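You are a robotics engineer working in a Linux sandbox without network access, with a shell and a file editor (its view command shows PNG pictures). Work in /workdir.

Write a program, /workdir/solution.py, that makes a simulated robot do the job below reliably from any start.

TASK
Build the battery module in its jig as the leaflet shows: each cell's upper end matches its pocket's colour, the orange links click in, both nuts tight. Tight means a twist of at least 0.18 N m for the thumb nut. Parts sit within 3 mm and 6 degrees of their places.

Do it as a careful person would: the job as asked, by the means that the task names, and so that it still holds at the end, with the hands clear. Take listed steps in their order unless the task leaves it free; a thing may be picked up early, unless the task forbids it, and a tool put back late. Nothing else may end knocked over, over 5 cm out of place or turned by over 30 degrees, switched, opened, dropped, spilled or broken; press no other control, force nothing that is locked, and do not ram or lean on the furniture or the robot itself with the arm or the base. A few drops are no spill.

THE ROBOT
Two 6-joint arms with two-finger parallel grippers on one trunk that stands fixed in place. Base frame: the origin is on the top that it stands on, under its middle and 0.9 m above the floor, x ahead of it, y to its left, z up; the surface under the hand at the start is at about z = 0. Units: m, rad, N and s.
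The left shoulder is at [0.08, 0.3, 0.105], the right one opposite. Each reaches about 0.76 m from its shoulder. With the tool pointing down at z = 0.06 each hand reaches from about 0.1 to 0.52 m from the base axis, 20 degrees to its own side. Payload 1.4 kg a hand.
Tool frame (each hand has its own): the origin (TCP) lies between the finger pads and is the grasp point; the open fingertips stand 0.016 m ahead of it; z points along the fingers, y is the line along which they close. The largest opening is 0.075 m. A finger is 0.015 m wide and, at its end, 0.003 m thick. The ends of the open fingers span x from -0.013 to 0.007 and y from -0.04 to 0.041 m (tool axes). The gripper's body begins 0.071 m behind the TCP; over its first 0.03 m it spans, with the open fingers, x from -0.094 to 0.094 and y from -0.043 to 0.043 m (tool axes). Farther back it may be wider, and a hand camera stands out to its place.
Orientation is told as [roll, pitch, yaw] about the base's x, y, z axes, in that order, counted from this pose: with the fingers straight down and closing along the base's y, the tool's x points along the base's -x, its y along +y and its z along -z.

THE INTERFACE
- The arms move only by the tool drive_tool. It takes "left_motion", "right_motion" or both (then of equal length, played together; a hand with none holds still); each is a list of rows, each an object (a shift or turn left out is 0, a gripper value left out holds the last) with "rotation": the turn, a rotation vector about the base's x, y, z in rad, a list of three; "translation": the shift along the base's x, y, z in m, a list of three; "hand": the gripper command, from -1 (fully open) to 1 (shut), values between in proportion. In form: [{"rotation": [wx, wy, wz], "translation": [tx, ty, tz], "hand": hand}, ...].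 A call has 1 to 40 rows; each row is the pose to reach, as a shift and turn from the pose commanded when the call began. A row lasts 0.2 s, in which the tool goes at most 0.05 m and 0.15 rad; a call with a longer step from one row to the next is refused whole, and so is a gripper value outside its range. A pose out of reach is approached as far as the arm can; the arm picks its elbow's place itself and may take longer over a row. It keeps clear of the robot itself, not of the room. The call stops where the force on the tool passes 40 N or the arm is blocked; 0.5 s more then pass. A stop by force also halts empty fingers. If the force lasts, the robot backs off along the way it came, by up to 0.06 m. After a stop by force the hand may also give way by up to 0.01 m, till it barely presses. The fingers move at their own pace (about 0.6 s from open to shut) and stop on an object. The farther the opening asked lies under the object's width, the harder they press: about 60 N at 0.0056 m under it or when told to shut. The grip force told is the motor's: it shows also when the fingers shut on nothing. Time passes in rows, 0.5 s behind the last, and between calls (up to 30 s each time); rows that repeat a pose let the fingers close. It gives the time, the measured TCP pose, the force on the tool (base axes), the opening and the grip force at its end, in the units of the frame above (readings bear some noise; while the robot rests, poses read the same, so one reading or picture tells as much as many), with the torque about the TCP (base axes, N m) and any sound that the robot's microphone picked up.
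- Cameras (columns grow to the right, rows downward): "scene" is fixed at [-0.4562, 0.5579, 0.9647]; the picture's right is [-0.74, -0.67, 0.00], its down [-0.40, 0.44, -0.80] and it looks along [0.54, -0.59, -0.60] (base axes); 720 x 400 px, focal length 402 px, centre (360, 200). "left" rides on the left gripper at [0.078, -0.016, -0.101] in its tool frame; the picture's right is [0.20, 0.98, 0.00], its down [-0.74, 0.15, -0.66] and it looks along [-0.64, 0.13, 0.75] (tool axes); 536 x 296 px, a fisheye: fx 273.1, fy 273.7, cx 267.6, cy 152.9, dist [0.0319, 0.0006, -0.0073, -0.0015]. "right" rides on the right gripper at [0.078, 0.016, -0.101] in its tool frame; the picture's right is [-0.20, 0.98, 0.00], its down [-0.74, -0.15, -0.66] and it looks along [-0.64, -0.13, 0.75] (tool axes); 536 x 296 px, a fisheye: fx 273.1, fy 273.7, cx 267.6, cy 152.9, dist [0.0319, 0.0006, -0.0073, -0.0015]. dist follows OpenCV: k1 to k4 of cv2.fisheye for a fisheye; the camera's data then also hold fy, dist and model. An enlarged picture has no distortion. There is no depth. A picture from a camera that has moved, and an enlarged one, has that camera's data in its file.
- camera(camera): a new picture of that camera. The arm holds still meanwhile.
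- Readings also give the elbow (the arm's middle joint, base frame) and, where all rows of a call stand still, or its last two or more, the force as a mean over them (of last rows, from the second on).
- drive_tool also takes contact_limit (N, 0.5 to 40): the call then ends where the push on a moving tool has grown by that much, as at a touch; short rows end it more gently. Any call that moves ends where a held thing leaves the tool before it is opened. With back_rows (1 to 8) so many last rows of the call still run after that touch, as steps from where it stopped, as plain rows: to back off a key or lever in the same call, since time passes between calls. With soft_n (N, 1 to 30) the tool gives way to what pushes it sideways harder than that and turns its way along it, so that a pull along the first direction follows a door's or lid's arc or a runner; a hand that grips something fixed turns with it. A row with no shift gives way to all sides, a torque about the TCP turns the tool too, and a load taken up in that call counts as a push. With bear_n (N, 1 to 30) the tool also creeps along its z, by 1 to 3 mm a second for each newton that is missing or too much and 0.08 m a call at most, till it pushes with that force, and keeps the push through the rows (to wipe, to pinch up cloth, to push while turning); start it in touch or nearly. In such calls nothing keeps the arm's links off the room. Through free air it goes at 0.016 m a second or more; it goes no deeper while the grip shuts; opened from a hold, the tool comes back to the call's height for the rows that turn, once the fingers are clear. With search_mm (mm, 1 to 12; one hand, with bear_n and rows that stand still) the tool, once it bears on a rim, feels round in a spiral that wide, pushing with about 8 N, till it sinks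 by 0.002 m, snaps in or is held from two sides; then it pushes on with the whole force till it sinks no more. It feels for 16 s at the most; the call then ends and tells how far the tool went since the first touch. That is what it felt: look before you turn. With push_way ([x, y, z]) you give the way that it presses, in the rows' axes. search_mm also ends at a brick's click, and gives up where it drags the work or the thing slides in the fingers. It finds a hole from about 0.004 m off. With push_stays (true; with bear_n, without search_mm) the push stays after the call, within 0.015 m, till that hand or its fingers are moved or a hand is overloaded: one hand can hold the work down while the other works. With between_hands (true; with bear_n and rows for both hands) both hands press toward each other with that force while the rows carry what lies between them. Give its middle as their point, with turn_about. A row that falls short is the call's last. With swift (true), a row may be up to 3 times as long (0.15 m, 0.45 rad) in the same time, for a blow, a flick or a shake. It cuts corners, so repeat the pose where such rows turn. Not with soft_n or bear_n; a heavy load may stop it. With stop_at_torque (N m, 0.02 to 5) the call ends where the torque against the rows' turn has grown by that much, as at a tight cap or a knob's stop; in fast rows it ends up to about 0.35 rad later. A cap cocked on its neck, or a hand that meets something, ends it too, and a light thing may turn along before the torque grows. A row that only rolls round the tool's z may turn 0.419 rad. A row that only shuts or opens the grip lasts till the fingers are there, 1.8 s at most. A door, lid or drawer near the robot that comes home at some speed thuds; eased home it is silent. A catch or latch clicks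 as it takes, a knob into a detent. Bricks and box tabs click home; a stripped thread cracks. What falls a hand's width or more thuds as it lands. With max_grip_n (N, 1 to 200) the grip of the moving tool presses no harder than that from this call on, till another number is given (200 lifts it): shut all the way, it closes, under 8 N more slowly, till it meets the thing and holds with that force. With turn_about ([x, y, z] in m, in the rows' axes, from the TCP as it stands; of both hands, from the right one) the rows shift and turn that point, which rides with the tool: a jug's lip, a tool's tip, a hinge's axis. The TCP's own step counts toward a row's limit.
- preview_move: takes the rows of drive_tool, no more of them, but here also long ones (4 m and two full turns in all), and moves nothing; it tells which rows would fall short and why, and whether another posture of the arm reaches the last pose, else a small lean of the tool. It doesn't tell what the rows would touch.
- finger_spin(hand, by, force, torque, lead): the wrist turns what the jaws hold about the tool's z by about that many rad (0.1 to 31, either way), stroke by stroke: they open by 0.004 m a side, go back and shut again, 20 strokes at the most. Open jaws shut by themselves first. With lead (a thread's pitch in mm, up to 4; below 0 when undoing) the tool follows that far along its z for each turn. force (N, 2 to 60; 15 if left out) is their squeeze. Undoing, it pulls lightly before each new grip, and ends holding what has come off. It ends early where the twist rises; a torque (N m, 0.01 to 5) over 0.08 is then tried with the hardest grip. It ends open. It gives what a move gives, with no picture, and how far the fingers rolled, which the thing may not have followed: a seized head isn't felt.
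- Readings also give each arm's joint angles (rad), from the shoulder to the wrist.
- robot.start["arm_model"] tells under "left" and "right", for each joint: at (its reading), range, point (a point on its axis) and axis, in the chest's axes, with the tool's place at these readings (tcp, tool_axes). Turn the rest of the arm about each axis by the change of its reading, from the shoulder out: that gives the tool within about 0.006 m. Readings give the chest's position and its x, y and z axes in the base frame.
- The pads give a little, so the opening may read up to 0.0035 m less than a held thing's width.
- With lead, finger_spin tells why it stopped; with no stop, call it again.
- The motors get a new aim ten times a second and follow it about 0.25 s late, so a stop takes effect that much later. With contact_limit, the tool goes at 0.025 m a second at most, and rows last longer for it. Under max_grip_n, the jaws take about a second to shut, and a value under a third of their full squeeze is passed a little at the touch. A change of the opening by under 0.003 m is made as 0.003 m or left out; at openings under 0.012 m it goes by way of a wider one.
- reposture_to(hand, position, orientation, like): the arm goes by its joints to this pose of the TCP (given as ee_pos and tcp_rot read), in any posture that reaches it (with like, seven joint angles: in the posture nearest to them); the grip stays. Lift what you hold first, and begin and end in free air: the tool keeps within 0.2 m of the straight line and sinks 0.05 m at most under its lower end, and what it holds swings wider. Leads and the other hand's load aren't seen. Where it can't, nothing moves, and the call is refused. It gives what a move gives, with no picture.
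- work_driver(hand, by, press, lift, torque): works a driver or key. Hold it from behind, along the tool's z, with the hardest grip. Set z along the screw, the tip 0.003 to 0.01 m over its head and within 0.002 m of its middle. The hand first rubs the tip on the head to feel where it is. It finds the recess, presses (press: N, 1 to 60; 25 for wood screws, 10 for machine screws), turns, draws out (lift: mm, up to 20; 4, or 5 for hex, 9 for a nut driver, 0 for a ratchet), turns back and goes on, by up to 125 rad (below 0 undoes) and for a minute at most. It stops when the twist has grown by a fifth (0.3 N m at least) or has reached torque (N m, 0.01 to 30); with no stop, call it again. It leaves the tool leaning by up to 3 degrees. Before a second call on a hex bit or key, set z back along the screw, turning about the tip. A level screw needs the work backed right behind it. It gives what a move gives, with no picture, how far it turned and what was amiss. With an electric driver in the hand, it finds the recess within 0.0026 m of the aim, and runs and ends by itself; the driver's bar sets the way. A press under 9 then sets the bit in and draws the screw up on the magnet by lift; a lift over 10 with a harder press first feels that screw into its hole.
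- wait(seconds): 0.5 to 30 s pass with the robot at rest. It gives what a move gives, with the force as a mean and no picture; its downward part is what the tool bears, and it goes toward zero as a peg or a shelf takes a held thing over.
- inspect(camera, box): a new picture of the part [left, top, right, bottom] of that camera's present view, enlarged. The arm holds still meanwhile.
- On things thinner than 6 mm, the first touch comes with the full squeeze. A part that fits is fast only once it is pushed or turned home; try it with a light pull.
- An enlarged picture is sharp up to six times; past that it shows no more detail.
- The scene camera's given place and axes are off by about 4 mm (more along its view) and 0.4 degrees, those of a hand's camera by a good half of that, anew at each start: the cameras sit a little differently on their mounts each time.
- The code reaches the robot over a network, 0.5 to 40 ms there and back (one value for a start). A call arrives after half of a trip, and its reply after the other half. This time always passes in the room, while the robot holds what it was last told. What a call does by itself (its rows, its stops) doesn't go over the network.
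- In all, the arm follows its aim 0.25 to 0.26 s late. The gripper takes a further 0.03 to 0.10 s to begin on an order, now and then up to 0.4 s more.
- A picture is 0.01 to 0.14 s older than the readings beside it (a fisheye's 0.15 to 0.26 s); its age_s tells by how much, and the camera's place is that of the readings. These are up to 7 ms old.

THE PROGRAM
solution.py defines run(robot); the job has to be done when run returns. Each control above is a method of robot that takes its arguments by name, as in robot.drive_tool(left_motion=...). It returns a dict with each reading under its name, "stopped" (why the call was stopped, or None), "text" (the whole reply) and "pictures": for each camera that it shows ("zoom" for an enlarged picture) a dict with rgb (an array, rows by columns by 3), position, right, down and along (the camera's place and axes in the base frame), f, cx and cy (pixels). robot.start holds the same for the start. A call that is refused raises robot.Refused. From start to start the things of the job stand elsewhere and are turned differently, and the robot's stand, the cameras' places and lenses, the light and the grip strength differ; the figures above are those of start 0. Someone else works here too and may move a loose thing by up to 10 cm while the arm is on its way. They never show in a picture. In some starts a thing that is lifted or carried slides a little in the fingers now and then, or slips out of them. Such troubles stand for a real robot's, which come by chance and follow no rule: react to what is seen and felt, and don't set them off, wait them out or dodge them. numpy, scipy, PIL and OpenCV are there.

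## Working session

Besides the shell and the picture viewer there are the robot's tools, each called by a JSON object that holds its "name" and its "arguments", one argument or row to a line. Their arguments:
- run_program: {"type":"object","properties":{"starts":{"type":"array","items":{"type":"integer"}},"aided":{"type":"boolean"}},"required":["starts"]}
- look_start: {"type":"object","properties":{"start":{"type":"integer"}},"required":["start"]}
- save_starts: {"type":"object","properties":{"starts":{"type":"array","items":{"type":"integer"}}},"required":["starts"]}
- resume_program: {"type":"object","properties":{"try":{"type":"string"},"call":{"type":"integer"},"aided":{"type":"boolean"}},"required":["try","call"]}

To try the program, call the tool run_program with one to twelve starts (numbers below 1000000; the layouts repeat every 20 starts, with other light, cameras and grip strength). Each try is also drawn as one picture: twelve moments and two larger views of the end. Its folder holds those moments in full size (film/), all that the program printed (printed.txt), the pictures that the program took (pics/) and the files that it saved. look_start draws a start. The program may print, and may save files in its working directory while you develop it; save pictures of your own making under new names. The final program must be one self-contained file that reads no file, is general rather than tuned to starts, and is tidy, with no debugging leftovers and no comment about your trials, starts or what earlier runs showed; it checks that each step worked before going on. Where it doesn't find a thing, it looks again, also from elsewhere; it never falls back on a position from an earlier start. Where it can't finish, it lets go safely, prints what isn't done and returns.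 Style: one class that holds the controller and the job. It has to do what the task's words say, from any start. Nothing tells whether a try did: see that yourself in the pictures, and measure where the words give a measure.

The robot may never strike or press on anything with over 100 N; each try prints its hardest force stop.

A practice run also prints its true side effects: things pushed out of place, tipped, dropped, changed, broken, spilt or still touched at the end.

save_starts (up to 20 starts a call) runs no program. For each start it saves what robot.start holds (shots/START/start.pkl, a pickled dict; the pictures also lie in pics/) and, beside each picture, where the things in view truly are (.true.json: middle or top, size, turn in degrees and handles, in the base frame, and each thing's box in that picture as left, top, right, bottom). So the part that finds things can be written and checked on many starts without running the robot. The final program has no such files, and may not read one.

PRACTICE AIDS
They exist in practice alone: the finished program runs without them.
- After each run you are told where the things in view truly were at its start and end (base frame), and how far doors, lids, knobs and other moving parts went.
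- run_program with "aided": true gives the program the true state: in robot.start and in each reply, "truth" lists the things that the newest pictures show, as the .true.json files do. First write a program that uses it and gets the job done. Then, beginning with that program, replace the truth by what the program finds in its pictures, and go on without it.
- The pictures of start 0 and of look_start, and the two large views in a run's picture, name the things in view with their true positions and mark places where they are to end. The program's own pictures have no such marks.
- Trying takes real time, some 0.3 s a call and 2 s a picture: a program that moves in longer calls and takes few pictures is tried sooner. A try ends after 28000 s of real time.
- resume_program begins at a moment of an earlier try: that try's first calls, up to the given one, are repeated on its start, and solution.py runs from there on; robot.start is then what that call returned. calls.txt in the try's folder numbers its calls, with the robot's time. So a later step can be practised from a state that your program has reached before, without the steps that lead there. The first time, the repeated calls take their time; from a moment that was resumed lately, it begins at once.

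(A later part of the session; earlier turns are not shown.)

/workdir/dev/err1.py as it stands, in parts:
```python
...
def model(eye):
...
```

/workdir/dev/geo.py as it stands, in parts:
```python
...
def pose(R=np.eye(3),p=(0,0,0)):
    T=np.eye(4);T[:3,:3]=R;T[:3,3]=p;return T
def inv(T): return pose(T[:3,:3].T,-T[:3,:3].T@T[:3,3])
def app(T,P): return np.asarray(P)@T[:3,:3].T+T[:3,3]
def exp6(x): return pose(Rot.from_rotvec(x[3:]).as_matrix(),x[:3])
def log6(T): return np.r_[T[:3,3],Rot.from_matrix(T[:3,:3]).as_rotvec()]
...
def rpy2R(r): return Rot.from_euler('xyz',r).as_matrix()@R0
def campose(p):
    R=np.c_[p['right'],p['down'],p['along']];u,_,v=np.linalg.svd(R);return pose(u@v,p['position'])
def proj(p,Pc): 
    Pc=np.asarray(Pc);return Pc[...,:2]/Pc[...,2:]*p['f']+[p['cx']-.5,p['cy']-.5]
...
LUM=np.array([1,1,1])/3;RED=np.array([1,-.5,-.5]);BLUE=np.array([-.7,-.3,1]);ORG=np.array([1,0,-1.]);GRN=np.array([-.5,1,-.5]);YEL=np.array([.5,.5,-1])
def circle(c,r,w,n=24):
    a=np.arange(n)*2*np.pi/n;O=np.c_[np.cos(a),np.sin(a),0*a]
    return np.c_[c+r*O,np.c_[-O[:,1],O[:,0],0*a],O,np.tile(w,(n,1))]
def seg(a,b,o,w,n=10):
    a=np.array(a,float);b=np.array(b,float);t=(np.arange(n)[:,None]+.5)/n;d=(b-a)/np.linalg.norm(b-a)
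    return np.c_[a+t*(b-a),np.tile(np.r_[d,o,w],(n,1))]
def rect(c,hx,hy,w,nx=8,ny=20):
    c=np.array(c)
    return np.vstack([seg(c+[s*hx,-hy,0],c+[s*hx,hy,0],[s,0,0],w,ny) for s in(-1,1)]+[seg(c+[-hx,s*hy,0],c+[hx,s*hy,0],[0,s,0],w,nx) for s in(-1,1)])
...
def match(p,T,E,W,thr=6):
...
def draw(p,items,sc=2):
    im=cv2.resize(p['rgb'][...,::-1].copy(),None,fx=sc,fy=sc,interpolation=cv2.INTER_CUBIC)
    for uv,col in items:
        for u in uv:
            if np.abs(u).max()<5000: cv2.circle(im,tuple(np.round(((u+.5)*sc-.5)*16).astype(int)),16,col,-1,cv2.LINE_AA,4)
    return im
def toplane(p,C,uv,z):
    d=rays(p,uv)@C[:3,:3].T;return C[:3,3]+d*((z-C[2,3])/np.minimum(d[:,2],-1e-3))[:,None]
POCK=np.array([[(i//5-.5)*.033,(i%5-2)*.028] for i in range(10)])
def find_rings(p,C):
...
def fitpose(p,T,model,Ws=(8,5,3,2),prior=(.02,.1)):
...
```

```bash
cd /workdir; python3 -c "
import pickle,numpy as np,cv2
log,start=pickle.load(open('runs/005_start2/log.pkl','rb'))
for i,l in enumerate(log):
    h=l['h'];r=l['read'];print(i,h,l['box'],r[h+'_ee_pos'],r[h+'_tcp_rot'],r[h+'_width'])
print(start.keys())
print(start['arm_model']['left'])
ims=[cv2.resize(l['pic']['rgb'][...,::-1],(268,268),interpolation=cv2.INTER_AREA) for l in log]
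ims+= [np.zeros_like(ims[0])]*(48-len(ims))
cv2.imwrite('/tmp/m.png',np.vstack([np.hstack(ims[i*7:i*7+7]) for i in range(1,6)]))
"
```

```text
0 left [100, 0, 436, 170] [0.1698, 0.5182, 0.1295] [0.004, 0.004, 1.192] 0.075
1 left [100, 0, 436, 170] [0.1695, 0.5192, 0.1294] [0.002, 0.0, 1.197] 0.056
2 left [100, 0, 436, 170] [0.1696, 0.5191, 0.1294] [0.002, 0.0, 1.195] 0.038
3 left [100, 0, 436, 170] [0.1697, 0.519, 0.1294] [0.002, 0.0, 1.203] 0.019
4 left [100, 0, 436, 170] [0.1697, 0.519, 0.1294] [0.002, 0.0, 1.201] 0.0
5 right [100, 0, 436, 170] [0.1704, -0.3605, 0.1302] [0.0, 0.002, 1.197] 0.075
6 right [100, 0, 436, 170] [0.1702, -0.361, 0.1302] [-0.002, 0.0, 1.196] 0.056
7 right [100, 0, 436, 170] [0.1702, -0.3605, 0.1303] [-0.002, 0.0, 1.196] 0.038
8 right [100, 0, 436, 170] [0.1706, -0.3611, 0.1302] [-0.002, 0.0, 1.201] 0.019
9 right [100, 0, 436, 170] [0.1705, -0.3605, 0.1305] [-0.004, 0.0, 1.201] 0.0
10 left [100, 0, 436, 170] [0.2692, 0.3289, 0.1643] [-0.007, 0.0, 0.002] 0.0744
11 left [100, 0, 436, 170] [0.2899, 0.2685, 0.1221] [-0.01, -0.002, 0.002] 0.0744
12 left [100, 0, 436, 170] [0.3397, 0.2683, 0.1205] [-0.01, -0.002, 0.002] 0.0744
13 left [100, 0, 436, 170] [0.2885, 0.2202, 0.1623] [-0.002, 0.007, 0.002] 0.0744
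14 left [100, 0, 436, 170] [0.2378, 0.1289, 0.1646] [-0.005, 0.004, 0.0] 0.0744
15 left [100, 0, 436, 170] [0.1978, 0.1289, 0.1502] [-0.002, 0.009, 0.002] 0.0744
16 left [100, 0, 436, 170] [0.2983, 0.1288, 0.1495] [-0.006, 0.0, 0.0] 0.0744
17 left [100, 0, 436, 170] [0.2624, -0.0058, 0.1499] [-0.026, -0.013, 0.0] 0.0744
18 left [100, 0, 436, 170] [0.2796, -0.0384, 0.0799] [-0.005, 0.005, 0.003] 0.0744
19 left [100, 0, 436, 170] [0.2856, -0.0459, 0.1287] [-0.037, -0.014, 0.227] 0.0744
20 left [100, 0, 436, 170] [0.276, 0.0267, 0.1695] [-0.204, 0.08, 0.751] 0.0738
21 left [100, 0, 436, 170] [0.2603, 0.0998, 0.1482] [-0.005, 0.004, -0.862] 0.0744
22 left [100, 0, 436, 170] [0.2603, 0.1311, 0.148] [-0.008, 0.002, -1.636] 0.0744
23 left [100, 0, 436, 170] [0.3545, 0.1292, 0.1341] [0.0, -0.004, -1.641] 0.0744
24 left [100, 0, 436, 170] [0.3534, 0.1301, 0.0449] [0.0, -0.004, -1.639] 0.0744
25 left [100, 0, 436, 170] [0.3539, 0.131, 0.1315] [-0.009, 0.002, -1.641] 0.0744
26 left [100, 0, 436, 170] [0.3793, 0.2703, 0.1135] [-0.009, 0.002, -1.639] 0.0744
27 left [100, 0, 436, 170] [0.299, 0.2203, 0.1497] [-0.003, 0.0, -1.639] 0.0744
28 left [100, 0, 436, 170] [0.2588, 0.1304, 0.1505] [-0.002, -0.004, -1.641] 0.0744
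29 left [100, 0, 436, 170] [0.2392, 0.1289, 0.1475] [-0.003, 0.003, -0.071] 0.0744
30 left [100, 0, 436, 170] [0.259, 0.3309, 0.1476] [0.002, 0.003, -0.068] 0.0744
31 right [100, 0, 436, 170] [0.271, -0.2117, 0.1649] [0.004, -0.002, 0.0] 0.0749
32 right [100, 0, 436, 170] [0.3192, -0.2114, 0.1191] [0.002, 0.004, 0.0] 0.0749
33 right [100, 0, 436, 170] [0.2817, -0.1713, 0.0689] [0.004, 0.004, 0.002] 0.0749
34 right [100, 0, 436, 170] [0.2798, -0.1223, 0.1218] [0.007, 0.0, 0.002] 0.0749
35 right [100, 0, 436, 170] [0.2792, -0.0425, 0.1497] [0.009, 0.002, 0.002] 0.0749
36 right [100, 0, 436, 170] [0.2798, -0.0401, 0.0729] [0.01, -0.002, 0.004] 0.0749
37 right [100, 0, 436, 170] [0.2797, -0.0405, 0.15] [-0.001, -0.005, 0.794] 0.0749
38 right [100, 0, 436, 170] [0.2507, -0.0198, 0.1491] [0.003, 0.007, 1.564] 0.0749
39 right [100, 0, 436, 170] [0.3308, -0.1505, 0.1203] [0.005, 0.009, 1.566] 0.0749
40 right [100, 0, 436, 170] [0.3792, -0.2108, 0.0993] [0.002, 0.007, 1.567] 0.0749
41 right [100, 0, 436, 170] [0.3304, -0.2785, 0.1489] [0.0, 0.009, 1.567] 0.0749
42 right [100, 0, 436, 170] [0.2714, -0.2105, 0.1641] [0.0, 0.0, -0.002] 0.0749
dict_keys(['stopped', 'text', 'clock', 'left_ee_pos', 'left_tcp_rot', 'left_wrist_force', 'left_wrist_torque', 'left_width', 'left_grasp_force', 'left_joint angles', 'left_elbow', 'right_ee_pos', 'right_tcp_rot', 'right_wrist_force', 'right_wrist_torque', 'right_width', 'right_grasp_force', 'right_joint angles', 'right_elbow', 'chest position', 'chest axes', 'arm_model'])
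{'at': [0.00855, 0.08168, 0.00017, 1.77727, 1.2877, 1.568, 0.00698], 'range': [[-2.58309, 3.01942], [-1.53589, 2.05949], [0.0, 0.0], [0.03491, 3.05433], [-1.53589, 1.53589], [0.03491, 3.10669], [-2.05949, 2.05949]], 'point': [[0.06, 0.3, -0.0409], [0.08, 0.2998, 0.0], [0.08, 0.2998, 0.0], [0.1015, 0.2996, 0.2632], [0.3535, 0.2975, 0.2511], [0.3926, 0.2972, 0.1769], [0.3529, 0.2974, 0.1418]], 'axis': [[0.0, 0.0, -1.0], [0.0085, 1.0, 0.0], [0.0, 0.0, 0.0], [0.0085, 1.0, 0.0], [0.0085, 1.0, 0.0], [1.0, -0.0085, -0.005], [0.0051, 0.0027, 1.0]], 'slides': [False, False, False, False, False, False, False], 'tcp': [0.3083, 0.2971, 0.011], 'tool_axes': [[-1.0, 0.0015, 0.0051], [0.0015, 1.0, -0.0027], [-0.0051, -0.0027, -1.0]]}
```

View /tmp/m.png

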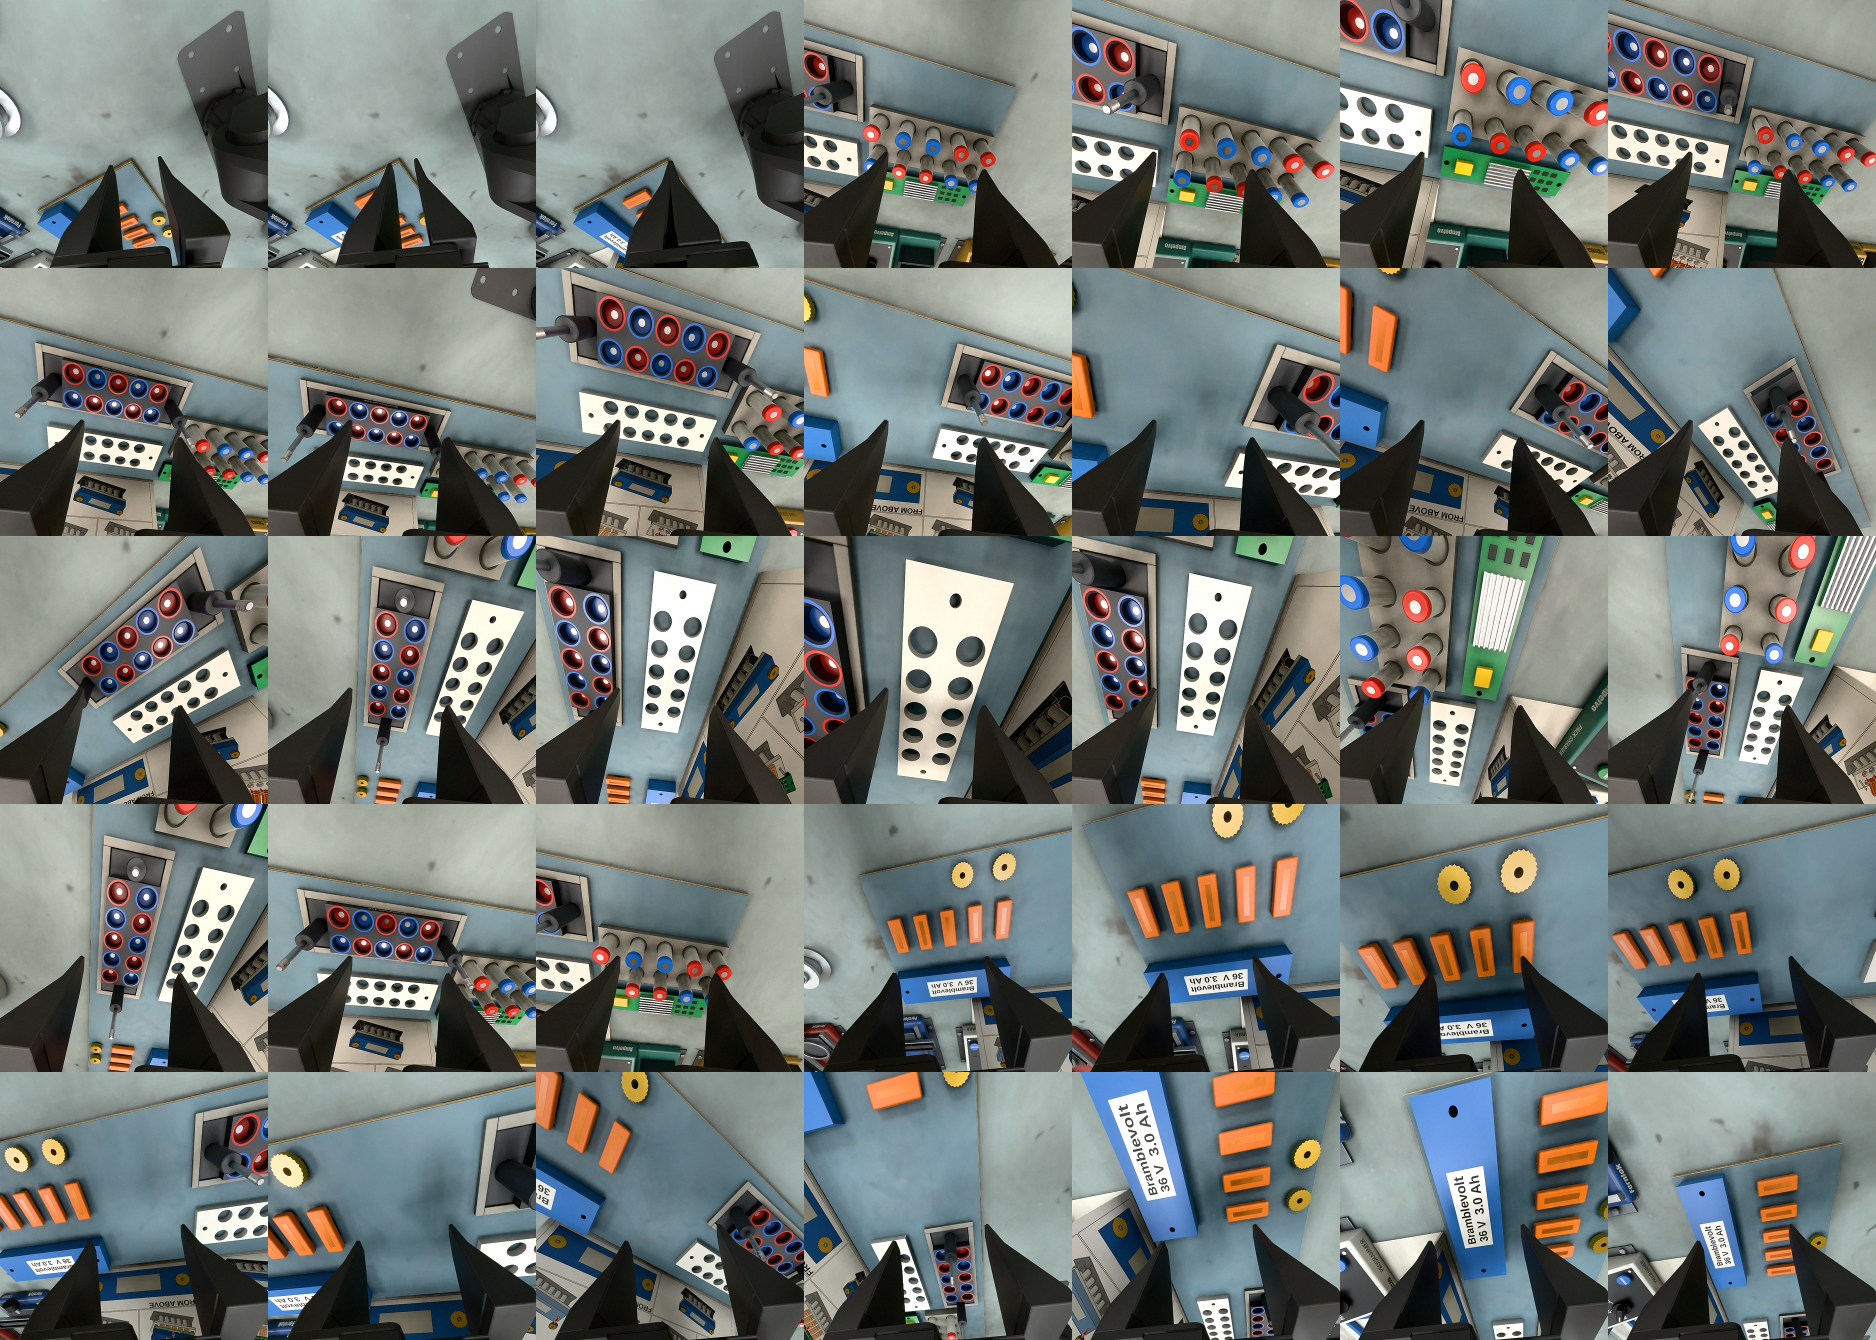

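```bash
cd /workdir/dev; cat err1.py; python3 - <<'E'
import pickle,cv2,numpy as np
L,st=pickle.load(open('../runs/006_start4/log.pkl','rb'))
for i,l in enumerate(L[54:],54): print(i,l['tag'],l['read']['left_ee_pos'],l['read']['left_wrist_force'],l['cmd'])
ims=[L[i]['pic']['rgb'][...,::-1] for i in (57,58,62)]
cv2.imwrite('/tmp/m.png',np.hstack(ims))
print(L[58]['pic']['position'],L[58]['pic']['right'])
print(st['text'][:1500])
E
cat ../shots/0/pics/*left*.true.json 2>/dev/null | head -30; ls ../shots ../shots/*/ | head -30
```

```text
from geo import *
import sys
def model(eye):
    E=[]
    for i,c in enumerate(POCK):
        w=RED if i%2==0 else BLUE;c3=np.r_[c+[.256,.127],.031]
        E+=[circle(c3,.0132,w,16),circle(c3,.0111,-w,16),circle(np.r_[c+[.356,.127],.024],.0098,-LUM,16)]
    E.append(rect([.356,.127,.024],.03,.095,LUM))
    for s in(-1,1):E+=[cyl([.256,.127+s*.082],.009,.04,.07,eye,-LUM,5),cyl([.256,.127+s*.082],.0027,.085,.11,eye,-LUM,5)]
    E.append(rect([.382,-.214,.039],.03,.095,BLUE)[20:])
    for i,t in enumerate('RBBRRBRRBB'):
        E.append(circle(np.array([.284+i//5*.044,.257+i%5*.036,.077]),.0042,np.array([0,1,0]) if t=='R' else np.array([1,0,0]),10))
    return np.vstack(E)
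out={}
for s in (2,4,5,6,7,9,10,12):
    L,st=pickle.load(open(f'../runs/005_start{s}/log.pkl','rb'))
    p=L[14]['pic'];C=campose(p);idx,uv=find_rings(p,C);P=np.c_[POCK[idx]+[.256,.127],np.full(len(idx),.031)]
    r=least_squares(lambda x:np.r_[(proj(p,app(exp6(x)@inv(C),P))-uv).ravel(),x[:3]*30,x[3:]*10],np.zeros(6))
    T,n,H=fitpose(p,exp6(r.x)@inv(C),model);D0=inv(T)@inv(C);res=[];print('start',s,len(idx))
    for order in (range(14,31),range(13,9,-1)):
        D=D0
        for k in order:
            p=L[k]['pic'];C=campose(p);best=None
            for Di in (D,D0):
                T,n,H=fitpose(p,inv(Di@C),model,(20,12,8,5,3,2))
                if best is None or n>best[1]:best=T,n,H
            T,n,H=best
            if n>100:D=inv(T)@inv(C);res.append((k,inv(T),C,L[k]['read'],n,H))
            if s in(2,7):print(k,n,L[k]['read']['left_ee_pos'],(app(inv(T)@inv(C),L[k]['read']['left_ee_pos'])-L[k]['read']['left_ee_pos'])*1000,np.degrees(log6(inv(T)@inv(C))[3:]))
    k=[r for r in res if r[0]==14][0];print('  n',len(res),(app(k[1]@inv(k[2]),k[3]['left_ee_pos'])-k[3]['left_ee_pos'])*1000,np.degrees(log6(k[1]@inv(k[2]))[3:]))
    out[s]=res,st['arm_model']
pickle.dump(out,open('err1.pkl','wb'))
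54 dither [0.2577, 0.1242, 0.0999] [2.3, -2.2, 1.7] [0.258 0.125 0.1  ]
55 dither [0.2589, 0.1268, 0.0978] [-2.7, 0.8, -1.0] [0.259 0.126 0.098]
{"time_s": 0.0, "things": [{"name": "module cell", "centre": [0.284, 0.401, 0.045], "size": [0.018, 0.018, 0.065], "yaw": -90.0, "tilt": 0, "foot_top_z": [0.012, 0.077], "box": [388, 48, 440, 101]}, {"name": "module cell", "centre": [0.284, 0.329, 0.045], "size": [0.018, 0.018, 0.065], "yaw": -90.0, "tilt": 180, "foot_top_z": [0.012, 0.077], "box": [305, 27, 346, 79]}, {"name": "module cell", "centre": [0.284, 0.365, 0.045], "size": [0.018, 0.018, 0.065], "yaw": -90.0, "tilt": 0, "foot_top_z": [0.012, 0.077], "box": [349, 37, 397, 90]}, {"name": "module cell", "centre": [0.284, 0.293, 0.045], "size": [0.018, 0.018, 0.065], "yaw": -90.0, "tilt": 180, "foot_top_z": [0.012, 0.077], "box": [256, 19, 289, 68]}, {"name": "module cell", "centre": [0.284, 0.257, 0.045], "size": [0.018, 0.018, 0.065], "yaw": -90.0, "tilt": 0, "foot_top_z": [0.012, 0.077], "box": [197, 12, 238, 60]}, {"name": "module cell", "centre": [0.328, 0.401, 0.045], "size": [0.018, 0.018, 0.065], "yaw": -90.0, "tilt": 180, "foot_top_z": [0.012, 0.077], "box": [372, 94, 413, 147]}, {"name": "module cell", "centre": [0.328, 0.329, 0.045], "size": [0.018, 0.018, 0.065], "yaw": -90.0, "tilt": 0, "foot_top_z": [0.012, 0.077], "box": [295, 79, 327, 133]}, {"name": "module cell", "centre": [0.328, 0.365, 0.045], "size": [0.018, 0.018, 0.065], "yaw": -90.0, "tilt": 180, "foot_top_z": [0.012, 0.077], "box": [335, 87, 373, 141]}, {"name": "module cell", "centre": [0.328, 0.293, 0.045], "size": [0.018, 0.018, 0.065], "yaw": -90.0, "tilt": 0, "foot_top_z": [0.012, 0.077], "box": [249, 72, 275, 126]}, {"name": "module cell", "centre": [0.328, 0.257, 0.045], "size": [0.018, 0.018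, 0.065], "yaw": -90.0, "tilt": 180, "foot_top_z": [0.012, 0.077], "box": [198, 66, 232, 119]}, {"name": "upper cell holder", "centre": [0.356, 0.127, 0.018], "size": [0.19, 0.06, 0.012], "yaw": -90.0, "tilt": 0, "foot_top_z": [0.012, 0.024], "box": [10, 30, 189, 133]}, {"name": "protection board", "centre": [0.386, 0.329, 0.023], "size": [0.176, 0.044, 0.022], "yaw": -90.0, "tilt": 0, "foot_top_z": [0.012, 0.034], "box": [200, 113, 382, 165]}, {"name": "module lid", "centre": [0.382, -0.214, 0.026], "size": [0.19, 0.06, 0.027], "yaw": -90.0, "tilt": 0, "foot_top_z": [0.012, 0.039], "box": [-48, 68, -17, 127]}, {"name": "cell link", "centre": [0.286, -0.132, 0.019], "size": [0.019, 0.052, 0.013], "yaw": -90.0, "tilt": 0, "foot_top_z": [0.012, 0.025]}, {"name": "cell link", "centre": [0.286, -0.17, 0.019], "size": [0.019, 0.052, 0.013], "yaw": -90.0, "tilt": 0, "foot_top_z": [0.012, 0.025]}, {"name": "cell link", "centre": [0.286, -0.208, 0.019], "size": [0.019, 0.052, 0.013], "yaw": -90.0, "tilt": 0, "foot_top_z": [0.012, 0.025]}]}../shots:
0
1
10
11
12
13
14
15
16
17
18
19
2
3
4
5
6
7
8
9

../shots/0/:
pics
start.pkl

../shots/1/:
pics
start.pkl
Traceback (most recent call last):
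  File "<stdin>", line 3, in <module>
KeyError: 'tag'
```

View /tmp/m.png

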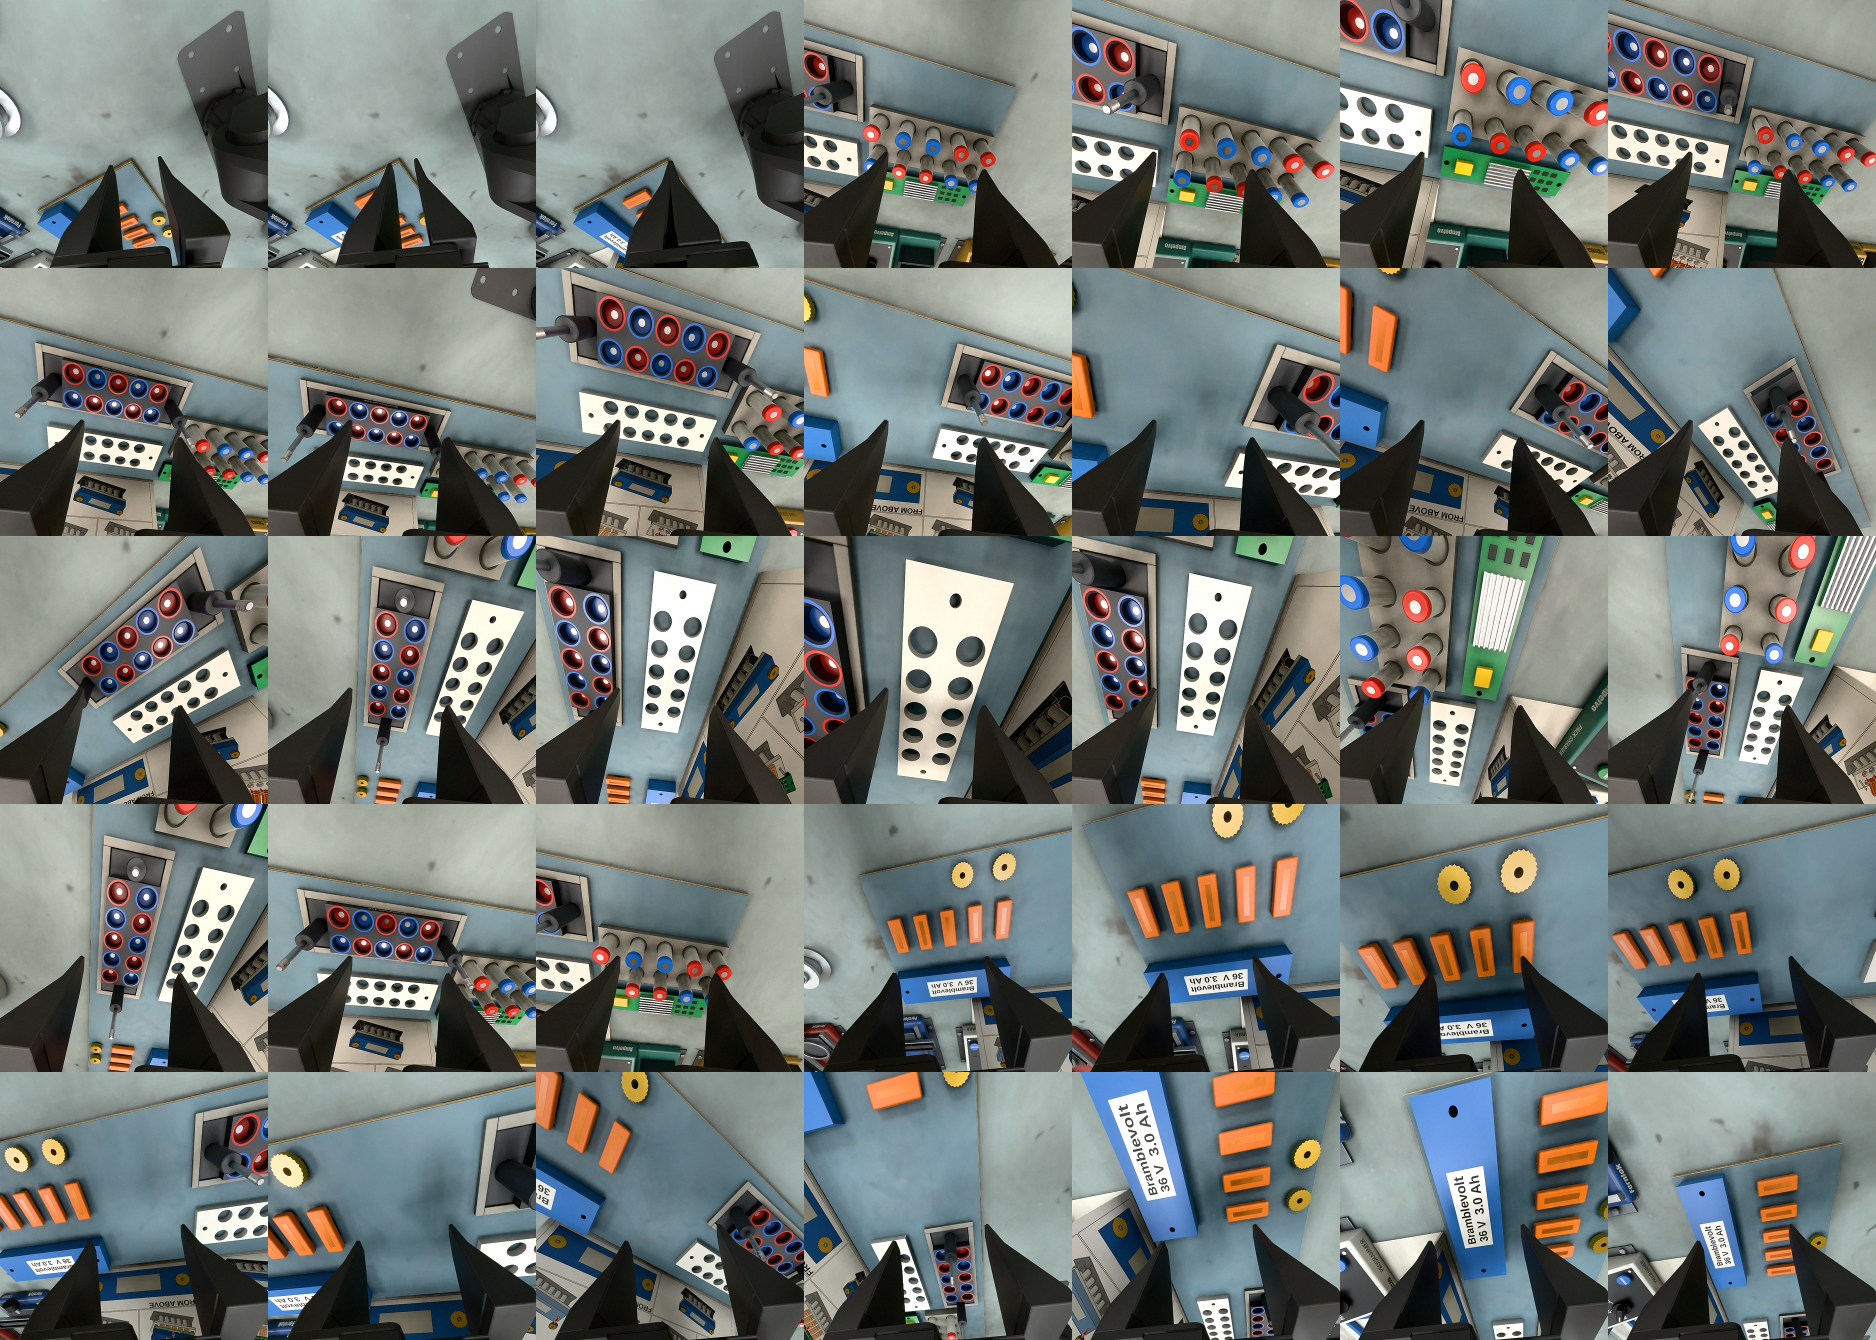

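```bash
cd /workdir/dev; cat > touch.py <<'E'
exec(open('err1.py').read().split('out={}')[0])
L,st=pickle.load(open('../runs/006_start4/log.pkl','rb'))
p=L[0]['pic'];C=campose(p);idx,uv=find_rings(p,C);P=np.c_[POCK[idx]+[.256,.127],np.full(len(idx),.031)]
M=inv(pose(rpy2R(st['left_tcp_rot']),st['left_ee_pos']))
def hm(eye):
    return np.vstack([circle(np.r_[c+[.356,.127],.024],.0098,-LUM,24) for c in POCK]+[rect([.356,.127,.024],.03,.095,LUM)])
r=least_squares(lambda x:np.r_[(proj(p,app(exp6(x)@inv(C),P))-uv).ravel(),x[:3]*30,x[3:]*10],np.zeros(6))
T,n,H=fitpose(p,exp6(r.x)@inv(C),model);D=inv(T)@inv(C)
ims=[]
for i,l in enumerate(L[57:],57):
    p=l['pic'];C=campose(p);T,n,H=fitpose(p,inv(D@C),model,(20,12,8,5,3,2));D=inv(T)@inv(C)
    rd=np.array(l['read']['left_ee_pos']);print(i,l.get('tag'),n,rd*1000,app(D,rd)*1000,l['read']['left_wrist_force'],np.degrees(log6(D)[3:]),l['cmd']*1000)
    if i in(57,62):ims.append(draw(p,[(proj(p,app(T,model(inv(T)[:3,3])[:,:3])),(0,255,0))],1.5))
cv2.imwrite('/tmp/m.png',np.hstack(ims))
print(p['position'],p['right'],p.keys())
E
python3 touch.py
```

```text
57 above 36 [342.7 190.9  60.9] [346.39 213.9   59.82] [-1.4, 1.3, 0.5] [ 4.    0.04 -1.84] [356. 127.  60.]
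58 touch 38 [341.1 191.6  39.8] [344.95 218.66  36.92] [0.6, -0.6, 1.4] [ 1.4  -1.86 -1.39] [356. 127.  20.]
59 push 34 [341.  191.5  39.6] [345.11 218.77  36.06] [0.1, 0.2, 0.7] [ 0.49 -2.37 -1.81] [356. 127.  19.]
60 push 38 [341.4 192.   39.5] [343.69 221.31  37.02] [0.8, -1.3, 1.1] [ 0.51 -2.77 -0.39] [356. 127.  18.]
61 push 42 [341.2 191.7  39.4] [343.94 220.92  36.52] [-0.4, 0.2, 2.1] [ 0.39 -2.89 -0.39] [356. 127.  17.]
62 push 32 [341.3 191.6  39.4] [343.66 222.42  37.54] [1.5, -1.0, 2.0] [ 0.88 -2.46 -0.07] [356. 127.  16.]
63 up 41 [341.2 191.6  39.5] [343.92 221.76  36.77] [1.1, -1.6, 2.8] [ 0.06 -3.04 -0.21] [356. 127.  18.]
64 up 36 [340.9 191.7  39.7] [343.82 220.77  36.07] [0.0, -0.4, 0.3] [-0.03 -3.05 -0.38] [356. 127.  20.]
65 up 42 [340.9 191.6  40.3] [343.98 222.39  38.41] [-0.9, 0.9, -0.7] [ 0.61 -2.87 -0.07] [356. 127.  22.]
66 up 39 [340.9 191.4  41.6] [343.7  223.48  38.88] [-1.4, 1.1, 0.6] [ 0.33 -2.6   0.53] [356. 127.  24.]
67 up 42 [340.8 191.9  43.6] [343.64 223.45  40.01] [2.2, -1.4, -1.3] [ 0.09 -2.65  0.49] [356. 127.  26.]
[0.32 0.27 0.14] [ 0.98  0.21 -0.  ] dict_keys(['position', 'right', 'down', 'along', 'f', 'cx', 'cy', 'age_s', 'rgb', '_f'])
```

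View /tmp/m.png

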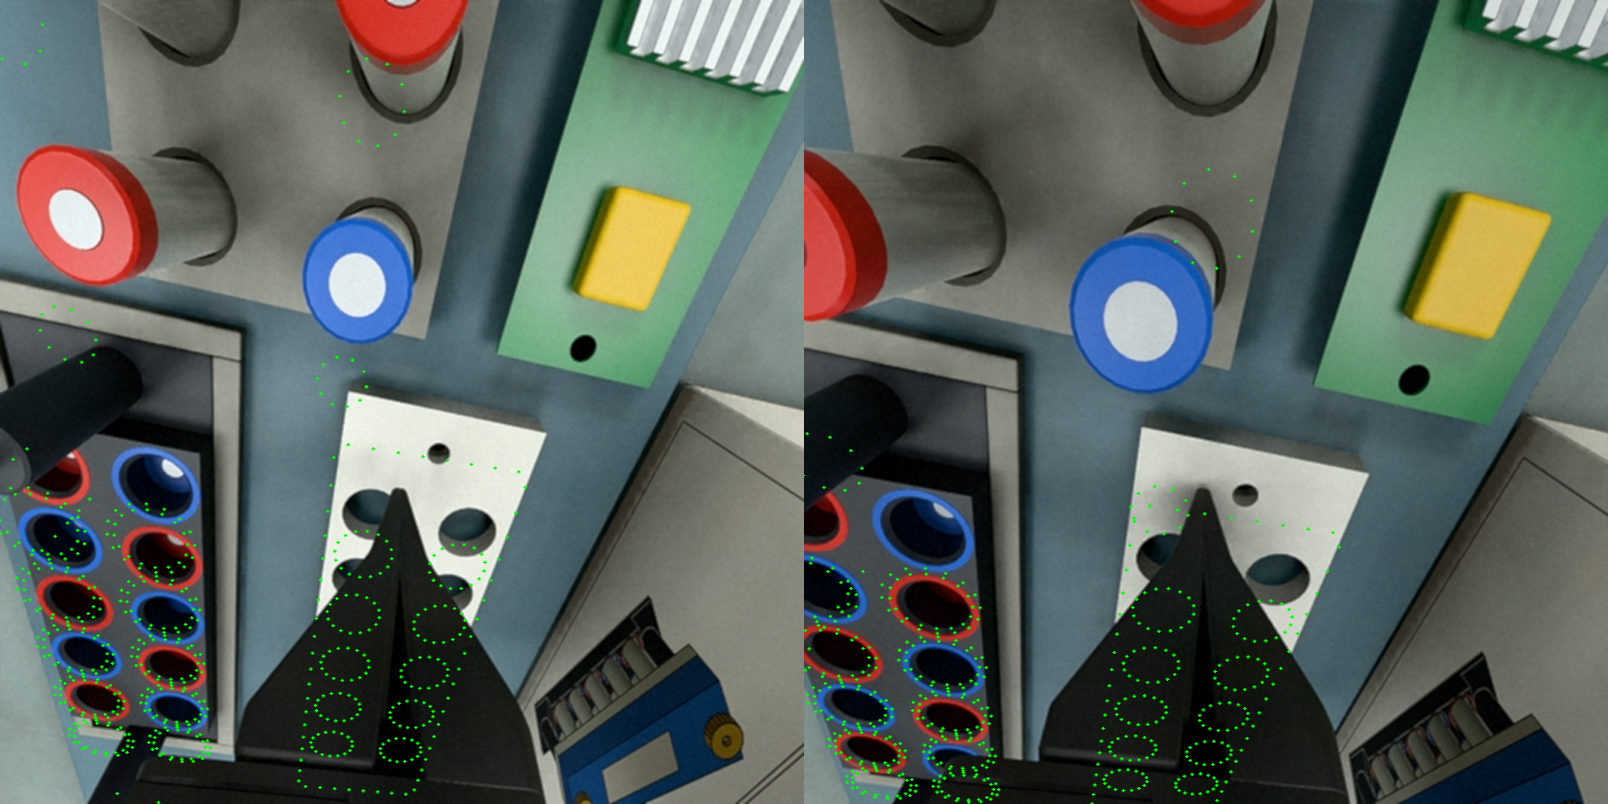

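```bash
cd /workdir/dev; cat > touch.py <<'E'
exec(open('err1.py').read().split('out={}')[0])
L,st=pickle.load(open('../runs/006_start4/log.pkl','rb'))
S=pickle.load(open('../shots/4/start.pkl','rb'))
M=inv(pose(rpy2R(S['left_tcp_rot']),S['left_ee_pos']))@campose(S['pictures']['left']);print(M[:3,3]*1000)
p=L[62]['pic'];C=campose(p)
P=np.array([[.326,.222,.024],[.386,.222,.024],[.356,.209,.024],[.3725,.183,.024],[.2725,.183,.031],[.328,.257,.077]])
uv=(np.array([[1141,428],[1368,472],[1245,495],[1277,578],[922,527],[1141,321]])-[804,0])/1.5
r=least_squares(lambda x:np.r_[(proj(p,app(exp6(x)@inv(C),P))-uv).ravel(),x[:3]*30,x[3:]*10],np.zeros(6));print(r.fun)
T,n,H=fitpose(p,exp6(r.x)@inv(C),model);D=inv(T)@inv(C)
for i,l in enumerate(L[57:],57):
    p=l['pic'];C=campose(p);T,n,H=fitpose(p,inv(D@C),model,(12,8,5,3,2));D=inv(T)@inv(C)
    tool=inv(T)@inv(M)
    tip=toplane(p,inv(T),[[(1203-804)/1.5,488/1.5]],.024)
    rd=np.array(l['read']['left_ee_pos']);print(i,l.get('tag'),n,rd*1000,tool[:3,3]*1000,np.degrees(log6(D)[3:]),app(inv(tool),tip)*1000)
print(repr(p['position']),p['right'][0])
E
python3 touch.py
```

```text
[  78.21  -15.8  -101.09]
[-0.17 -2.07  0.49  0.84 -0.35 -0.75 -0.95  0.73  0.7   1.21  0.08  0.13 -0.3  -0.12  0.15 -0.83  0.23  0.19]
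57 above 272 [342.7 190.9  60.9] [346.02 200.52  63.9 ] [ 4.75  2.54 -0.56] [[-9.06  2.33 39.23]]
58 touch 219 [341.1 191.6  39.8] [345.82 201.79  39.22] [ 4.26  2.28 -0.31] [[ 5.56 -0.71 15.72]]
59 push 232 [341.  191.5  39.6] [345.82 201.76  39.21] [ 4.3   2.27 -0.29] [[ 5.57 -0.71 15.72]]
60 push 234 [341.4 192.   39.5] [346.12 201.69  39.17] [ 4.66  2.62 -0.54] [[ 5.56 -0.71 15.72]]
61 push 231 [341.2 191.7  39.4] [346.14 201.68  39.16] [ 4.69  2.63 -0.49] [[ 5.56 -0.71 15.72]]
62 push 222 [341.3 191.6  39.4] [346.05 201.71  39.19] [ 4.68  2.56 -0.44] [[ 5.55 -0.7  15.74]]
63 up 223 [341.2 191.6  39.5] [346.13 201.68  39.15] [ 4.7   2.63 -0.48] [[ 5.58 -0.71 15.7 ]]
64 up 227 [340.9 191.7  39.7] [346.12 201.67  39.16] [ 4.68  2.58 -0.48] [[ 5.57 -0.71 15.71]]
65 up 222 [340.9 191.6  40.3] [346.26 201.6   39.76] [ 4.58  2.42 -0.39] [[ 5.22 -0.63 16.28]]
66 up 231 [340.9 191.4  41.6] [346.43 201.52  40.92] [ 4.55  2.54 -0.5 ] [[ 4.53 -0.49 17.39]]
67 up 239 [340.8 191.9  43.6] [346.81 201.28  42.39] [ 4.54  2.47 -0.5 ] [[ 3.66 -0.31 18.79]]
array([0.32, 0.27, 0.14]) 0.9784
```

```bash
cd /workdir/dev; cat > fing3.py <<'E'
from geo import *
D=pickle.load(open('fingD.pkl','rb'))
ims=[]
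for k in (2,3):
    M,ps=D[k];row=[]
    for j in (0,2,4):
        p,w=ps[j];q=dict(p);q['rgb']=(255*(p['rgb']/255.)**.5).astype(np.uint8)
        pts=[]
        for s in(-1,1):
            for z in(16,0,-20,-40,-60):pts+= [[.0065,s*w/2,z/1000]]
        row.append(draw(q,[(proj(p,app(inv(M),pts)),(0,255,0))],1.2)[330:])
    ims.append(np.hstack(row))
cv2.imwrite('/tmp/m.png',np.vstack(ims))
E
python3 fing3.py
```

```text
(no output)
```

View /tmp/m.png

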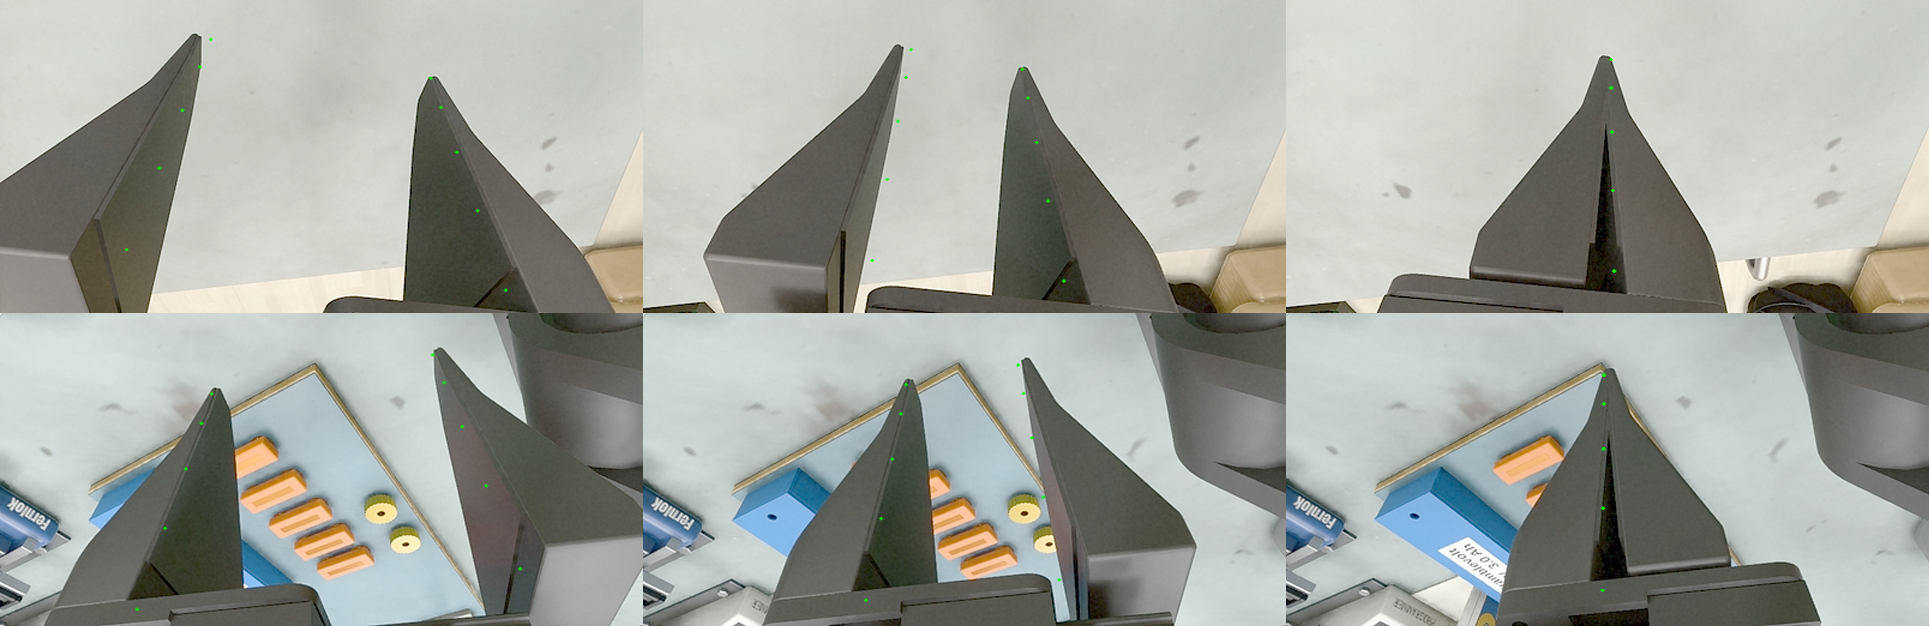

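```bash
cd /workdir/dev; cat > fing4.py <<'E'
from geo import *
D=pickle.load(open('fingD.pkl','rb'))
Z=np.array([15.,10,0,-10,-20,-35,-50])/1000
# params: far(7), outer(7), k, near, slope
x0=np.r_[[-3,-8,-12,-17,-22,-31,-39],[1.7,3,5,7.5,12,18,24],1.05*1000,6,0.04*1000,15.7]/1000
def edges(x,w):
    far,out,k,near,sl,tip=x[:7],x[7:14],x[14],x[15],x[16],x[17];E=[]
    for s in(-1,1):
        yi=k*w/2+sl*(.016-Z)
        for i in range(6):
            n=max(2,int((Z[i]-Z[i+1])/.0025))
            E.append(seg([near,s*(k*w/2+out[i]),Z[i]],[near,s*(k*w/2+out[i+1]),Z[i+1]],[0,s,0],-LUM,n))
            if w>.05:E.append(seg([far[i],s*yi[i],Z[i]],[far[i+1],s*yi[i+1],Z[i+1]],[0,-s,0],-LUM,n))
        E.append(seg([near,s*(k*w/2+.0004),tip],[near,s*(k*w/2+.001),tip],[0,0,1],-LUM,2))
    return np.vstack(E)
x=x0.copy();off=np.zeros((len(D),3))
for W in(10,6,4,2,2):
    ms=[[match(p,inv(pose(p=off[i])@M),edges(x,w),W,15) for p,w in ps] for i,(M,ps) in enumerate(D)]
    def res(x,i,o):
        M,ps=D[i];T=inv(pose(p=o)@M)
        return np.concatenate([((proj(p,app(T,ED[round(w,3)] [:,:3]))-q)*n).sum(1)[ok] for (p,w),(q,n,ok) in zip(ps,ms[i])])
    ws={round(w,3) for M,ps in D for p,w in ps}
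    def f(v):
        global ED
        xx=v[:18];ED={w:edges(xx,w) for w in ws};o=v[18:].reshape(-1,3)
        return np.r_[np.concatenate([res(xx,i,o[i]) for i in range(len(D))]),o.ravel()*300,o.mean(0)*2e4,(xx[17]-.0157)*1e5,(xx[16]-.04)*1e3]
    r=least_squares(f,np.r_[x,off.ravel()],x_scale=np.r_[[.001]*14,.01,.001,.01,.001,[.001]*off.size],loss='soft_l1',f_scale=W/6,max_nfev=8)
    x=r.x[:18];off=r.x[18:].reshape(-1,3);print(x*1000,np.median(np.abs(r.fun)))
print(off*1000);pickle.dump((x,off),open('fing4.pkl','wb'))
ims=[]
for k in (2,3):
    M,ps=D[k];row=[]
    for j in (0,2,4):
        p,w=ps[j];q=dict(p);q['rgb']=(255*(p['rgb']/255.)**.5).astype(np.uint8)
        row.append(draw(q,[(proj(p,app(inv(pose(p=off[k])@M),edges(x,w)[:,:3])),(0,255,0))],1.2)[330:])
    ims.append(np.hstack(row))
cv2.imwrite('/tmp/m.png',np.vstack(ims))
E
time python3 fing4.py
```

```text
[  -3.43   -9.59  -14.44  -18.71  -23.16  -31.51  -38.95    2.32    3.42    5.2     6.8    10.78   17.15   23.36 1016.2     6.33  -10.68   15.68] 0.6494077760683374
[  -8.64  -11.49  -18.83  -26.56  -33.32  -44.39  -47.1     2.45    3.38    5.17    6.85   10.8    17.19   23.37 1026.54    7.81   12.28   16.04] 0.5238359698456148
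[  -7.92  -11.2   -19.93  -27.26  -34.36  -45.2   -47.43    2.45    3.3     5.14    6.76   10.7    17.08   23.27 1021.59    8.16   17.51   15.58] 0.44606957615803305
[  -6.76  -10.32  -19.69  -27.32  -35.01  -46.72  -48.29    2.69    3.58    5.41    7.05   10.99   17.37   23.55 1013.56    8.01   28.3    15.78] 0.2562172143404149
[  -5.81  -10.01  -19.79  -27.51  -35.35  -47.35  -49.04    2.92    3.81    5.63    7.31   11.27   17.65   23.84 1010.63    7.78   32.73   15.81] 0.20338710308371993
[[ 0.87 -0.53 -1.6 ]
 [ 4.42 -2.2  -2.  ]
 [-1.04  2.12  2.23]
 [ 3.26 -1.14 -6.49]
 [ 0.3   0.72  3.18]
 [ 4.57  0.41 -2.48]
 [ 1.73  1.06  1.32]
 [ 3.49  0.62 -1.77]
 [-1.46 -1.81  4.08]
 [ 5.4   0.43 -0.85]
 [ 2.67  1.64  2.27]
 [ 0.79 -2.66  0.82]
 [ 1.82 -0.53  2.69]
 [ 3.95 -1.65 -0.94]
 [ 3.41  0.11 -0.43]
 [ 0.08 -1.12  0.34]
 [ 0.29 -0.88 -0.04]
 [ 2.06 -1.79  1.13]
 [ 2.6   1.65 -0.55]
 [ 2.33  0.71  1.01]]
real	0m11.622s
user	0m14.068s
sys	0m0.468s
```

```bash
cd /workdir/dev; cat > fing5.py <<'E'
from geo import *
D=pickle.load(open('fingD.pkl','rb'))
# rectify open fingertips onto the plane x=6.5mm (tool), 10 px/mm
ims=[]
for k in (2,3,4,5,8,9):
    M,ps=D[k];row=[]
    for j,yc in ((0,-39),(0,39),(4,0)):
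        p,w=ps[j];y,z=np.meshgrid(np.arange(-25,25,.16)+yc,np.arange(22,-18,-.16))
        uv=proj(p,app(inv(M),np.stack([0*y+6.5,y,z],-1)/1000)).astype(np.float32)
        im=cv2.remap((255*(p['rgb'][...,::-1]/255.)**.5).astype(np.uint8),uv[...,0],uv[...,1],cv2.INTER_CUBIC)
        for zz in(16,0):im[int((22-zz)/.16),::4]=(0,0,255)
        im[::4,int(25/.16)]=(0,0,255);row.append(im)
    ims.append(np.hstack(row))
cv2.imwrite('/tmp/m.png',np.vstack([np.hstack(ims[i:i+2]) for i in(0,2,4)]))
E
python3 fing5.py
```

```text
(no output)
```

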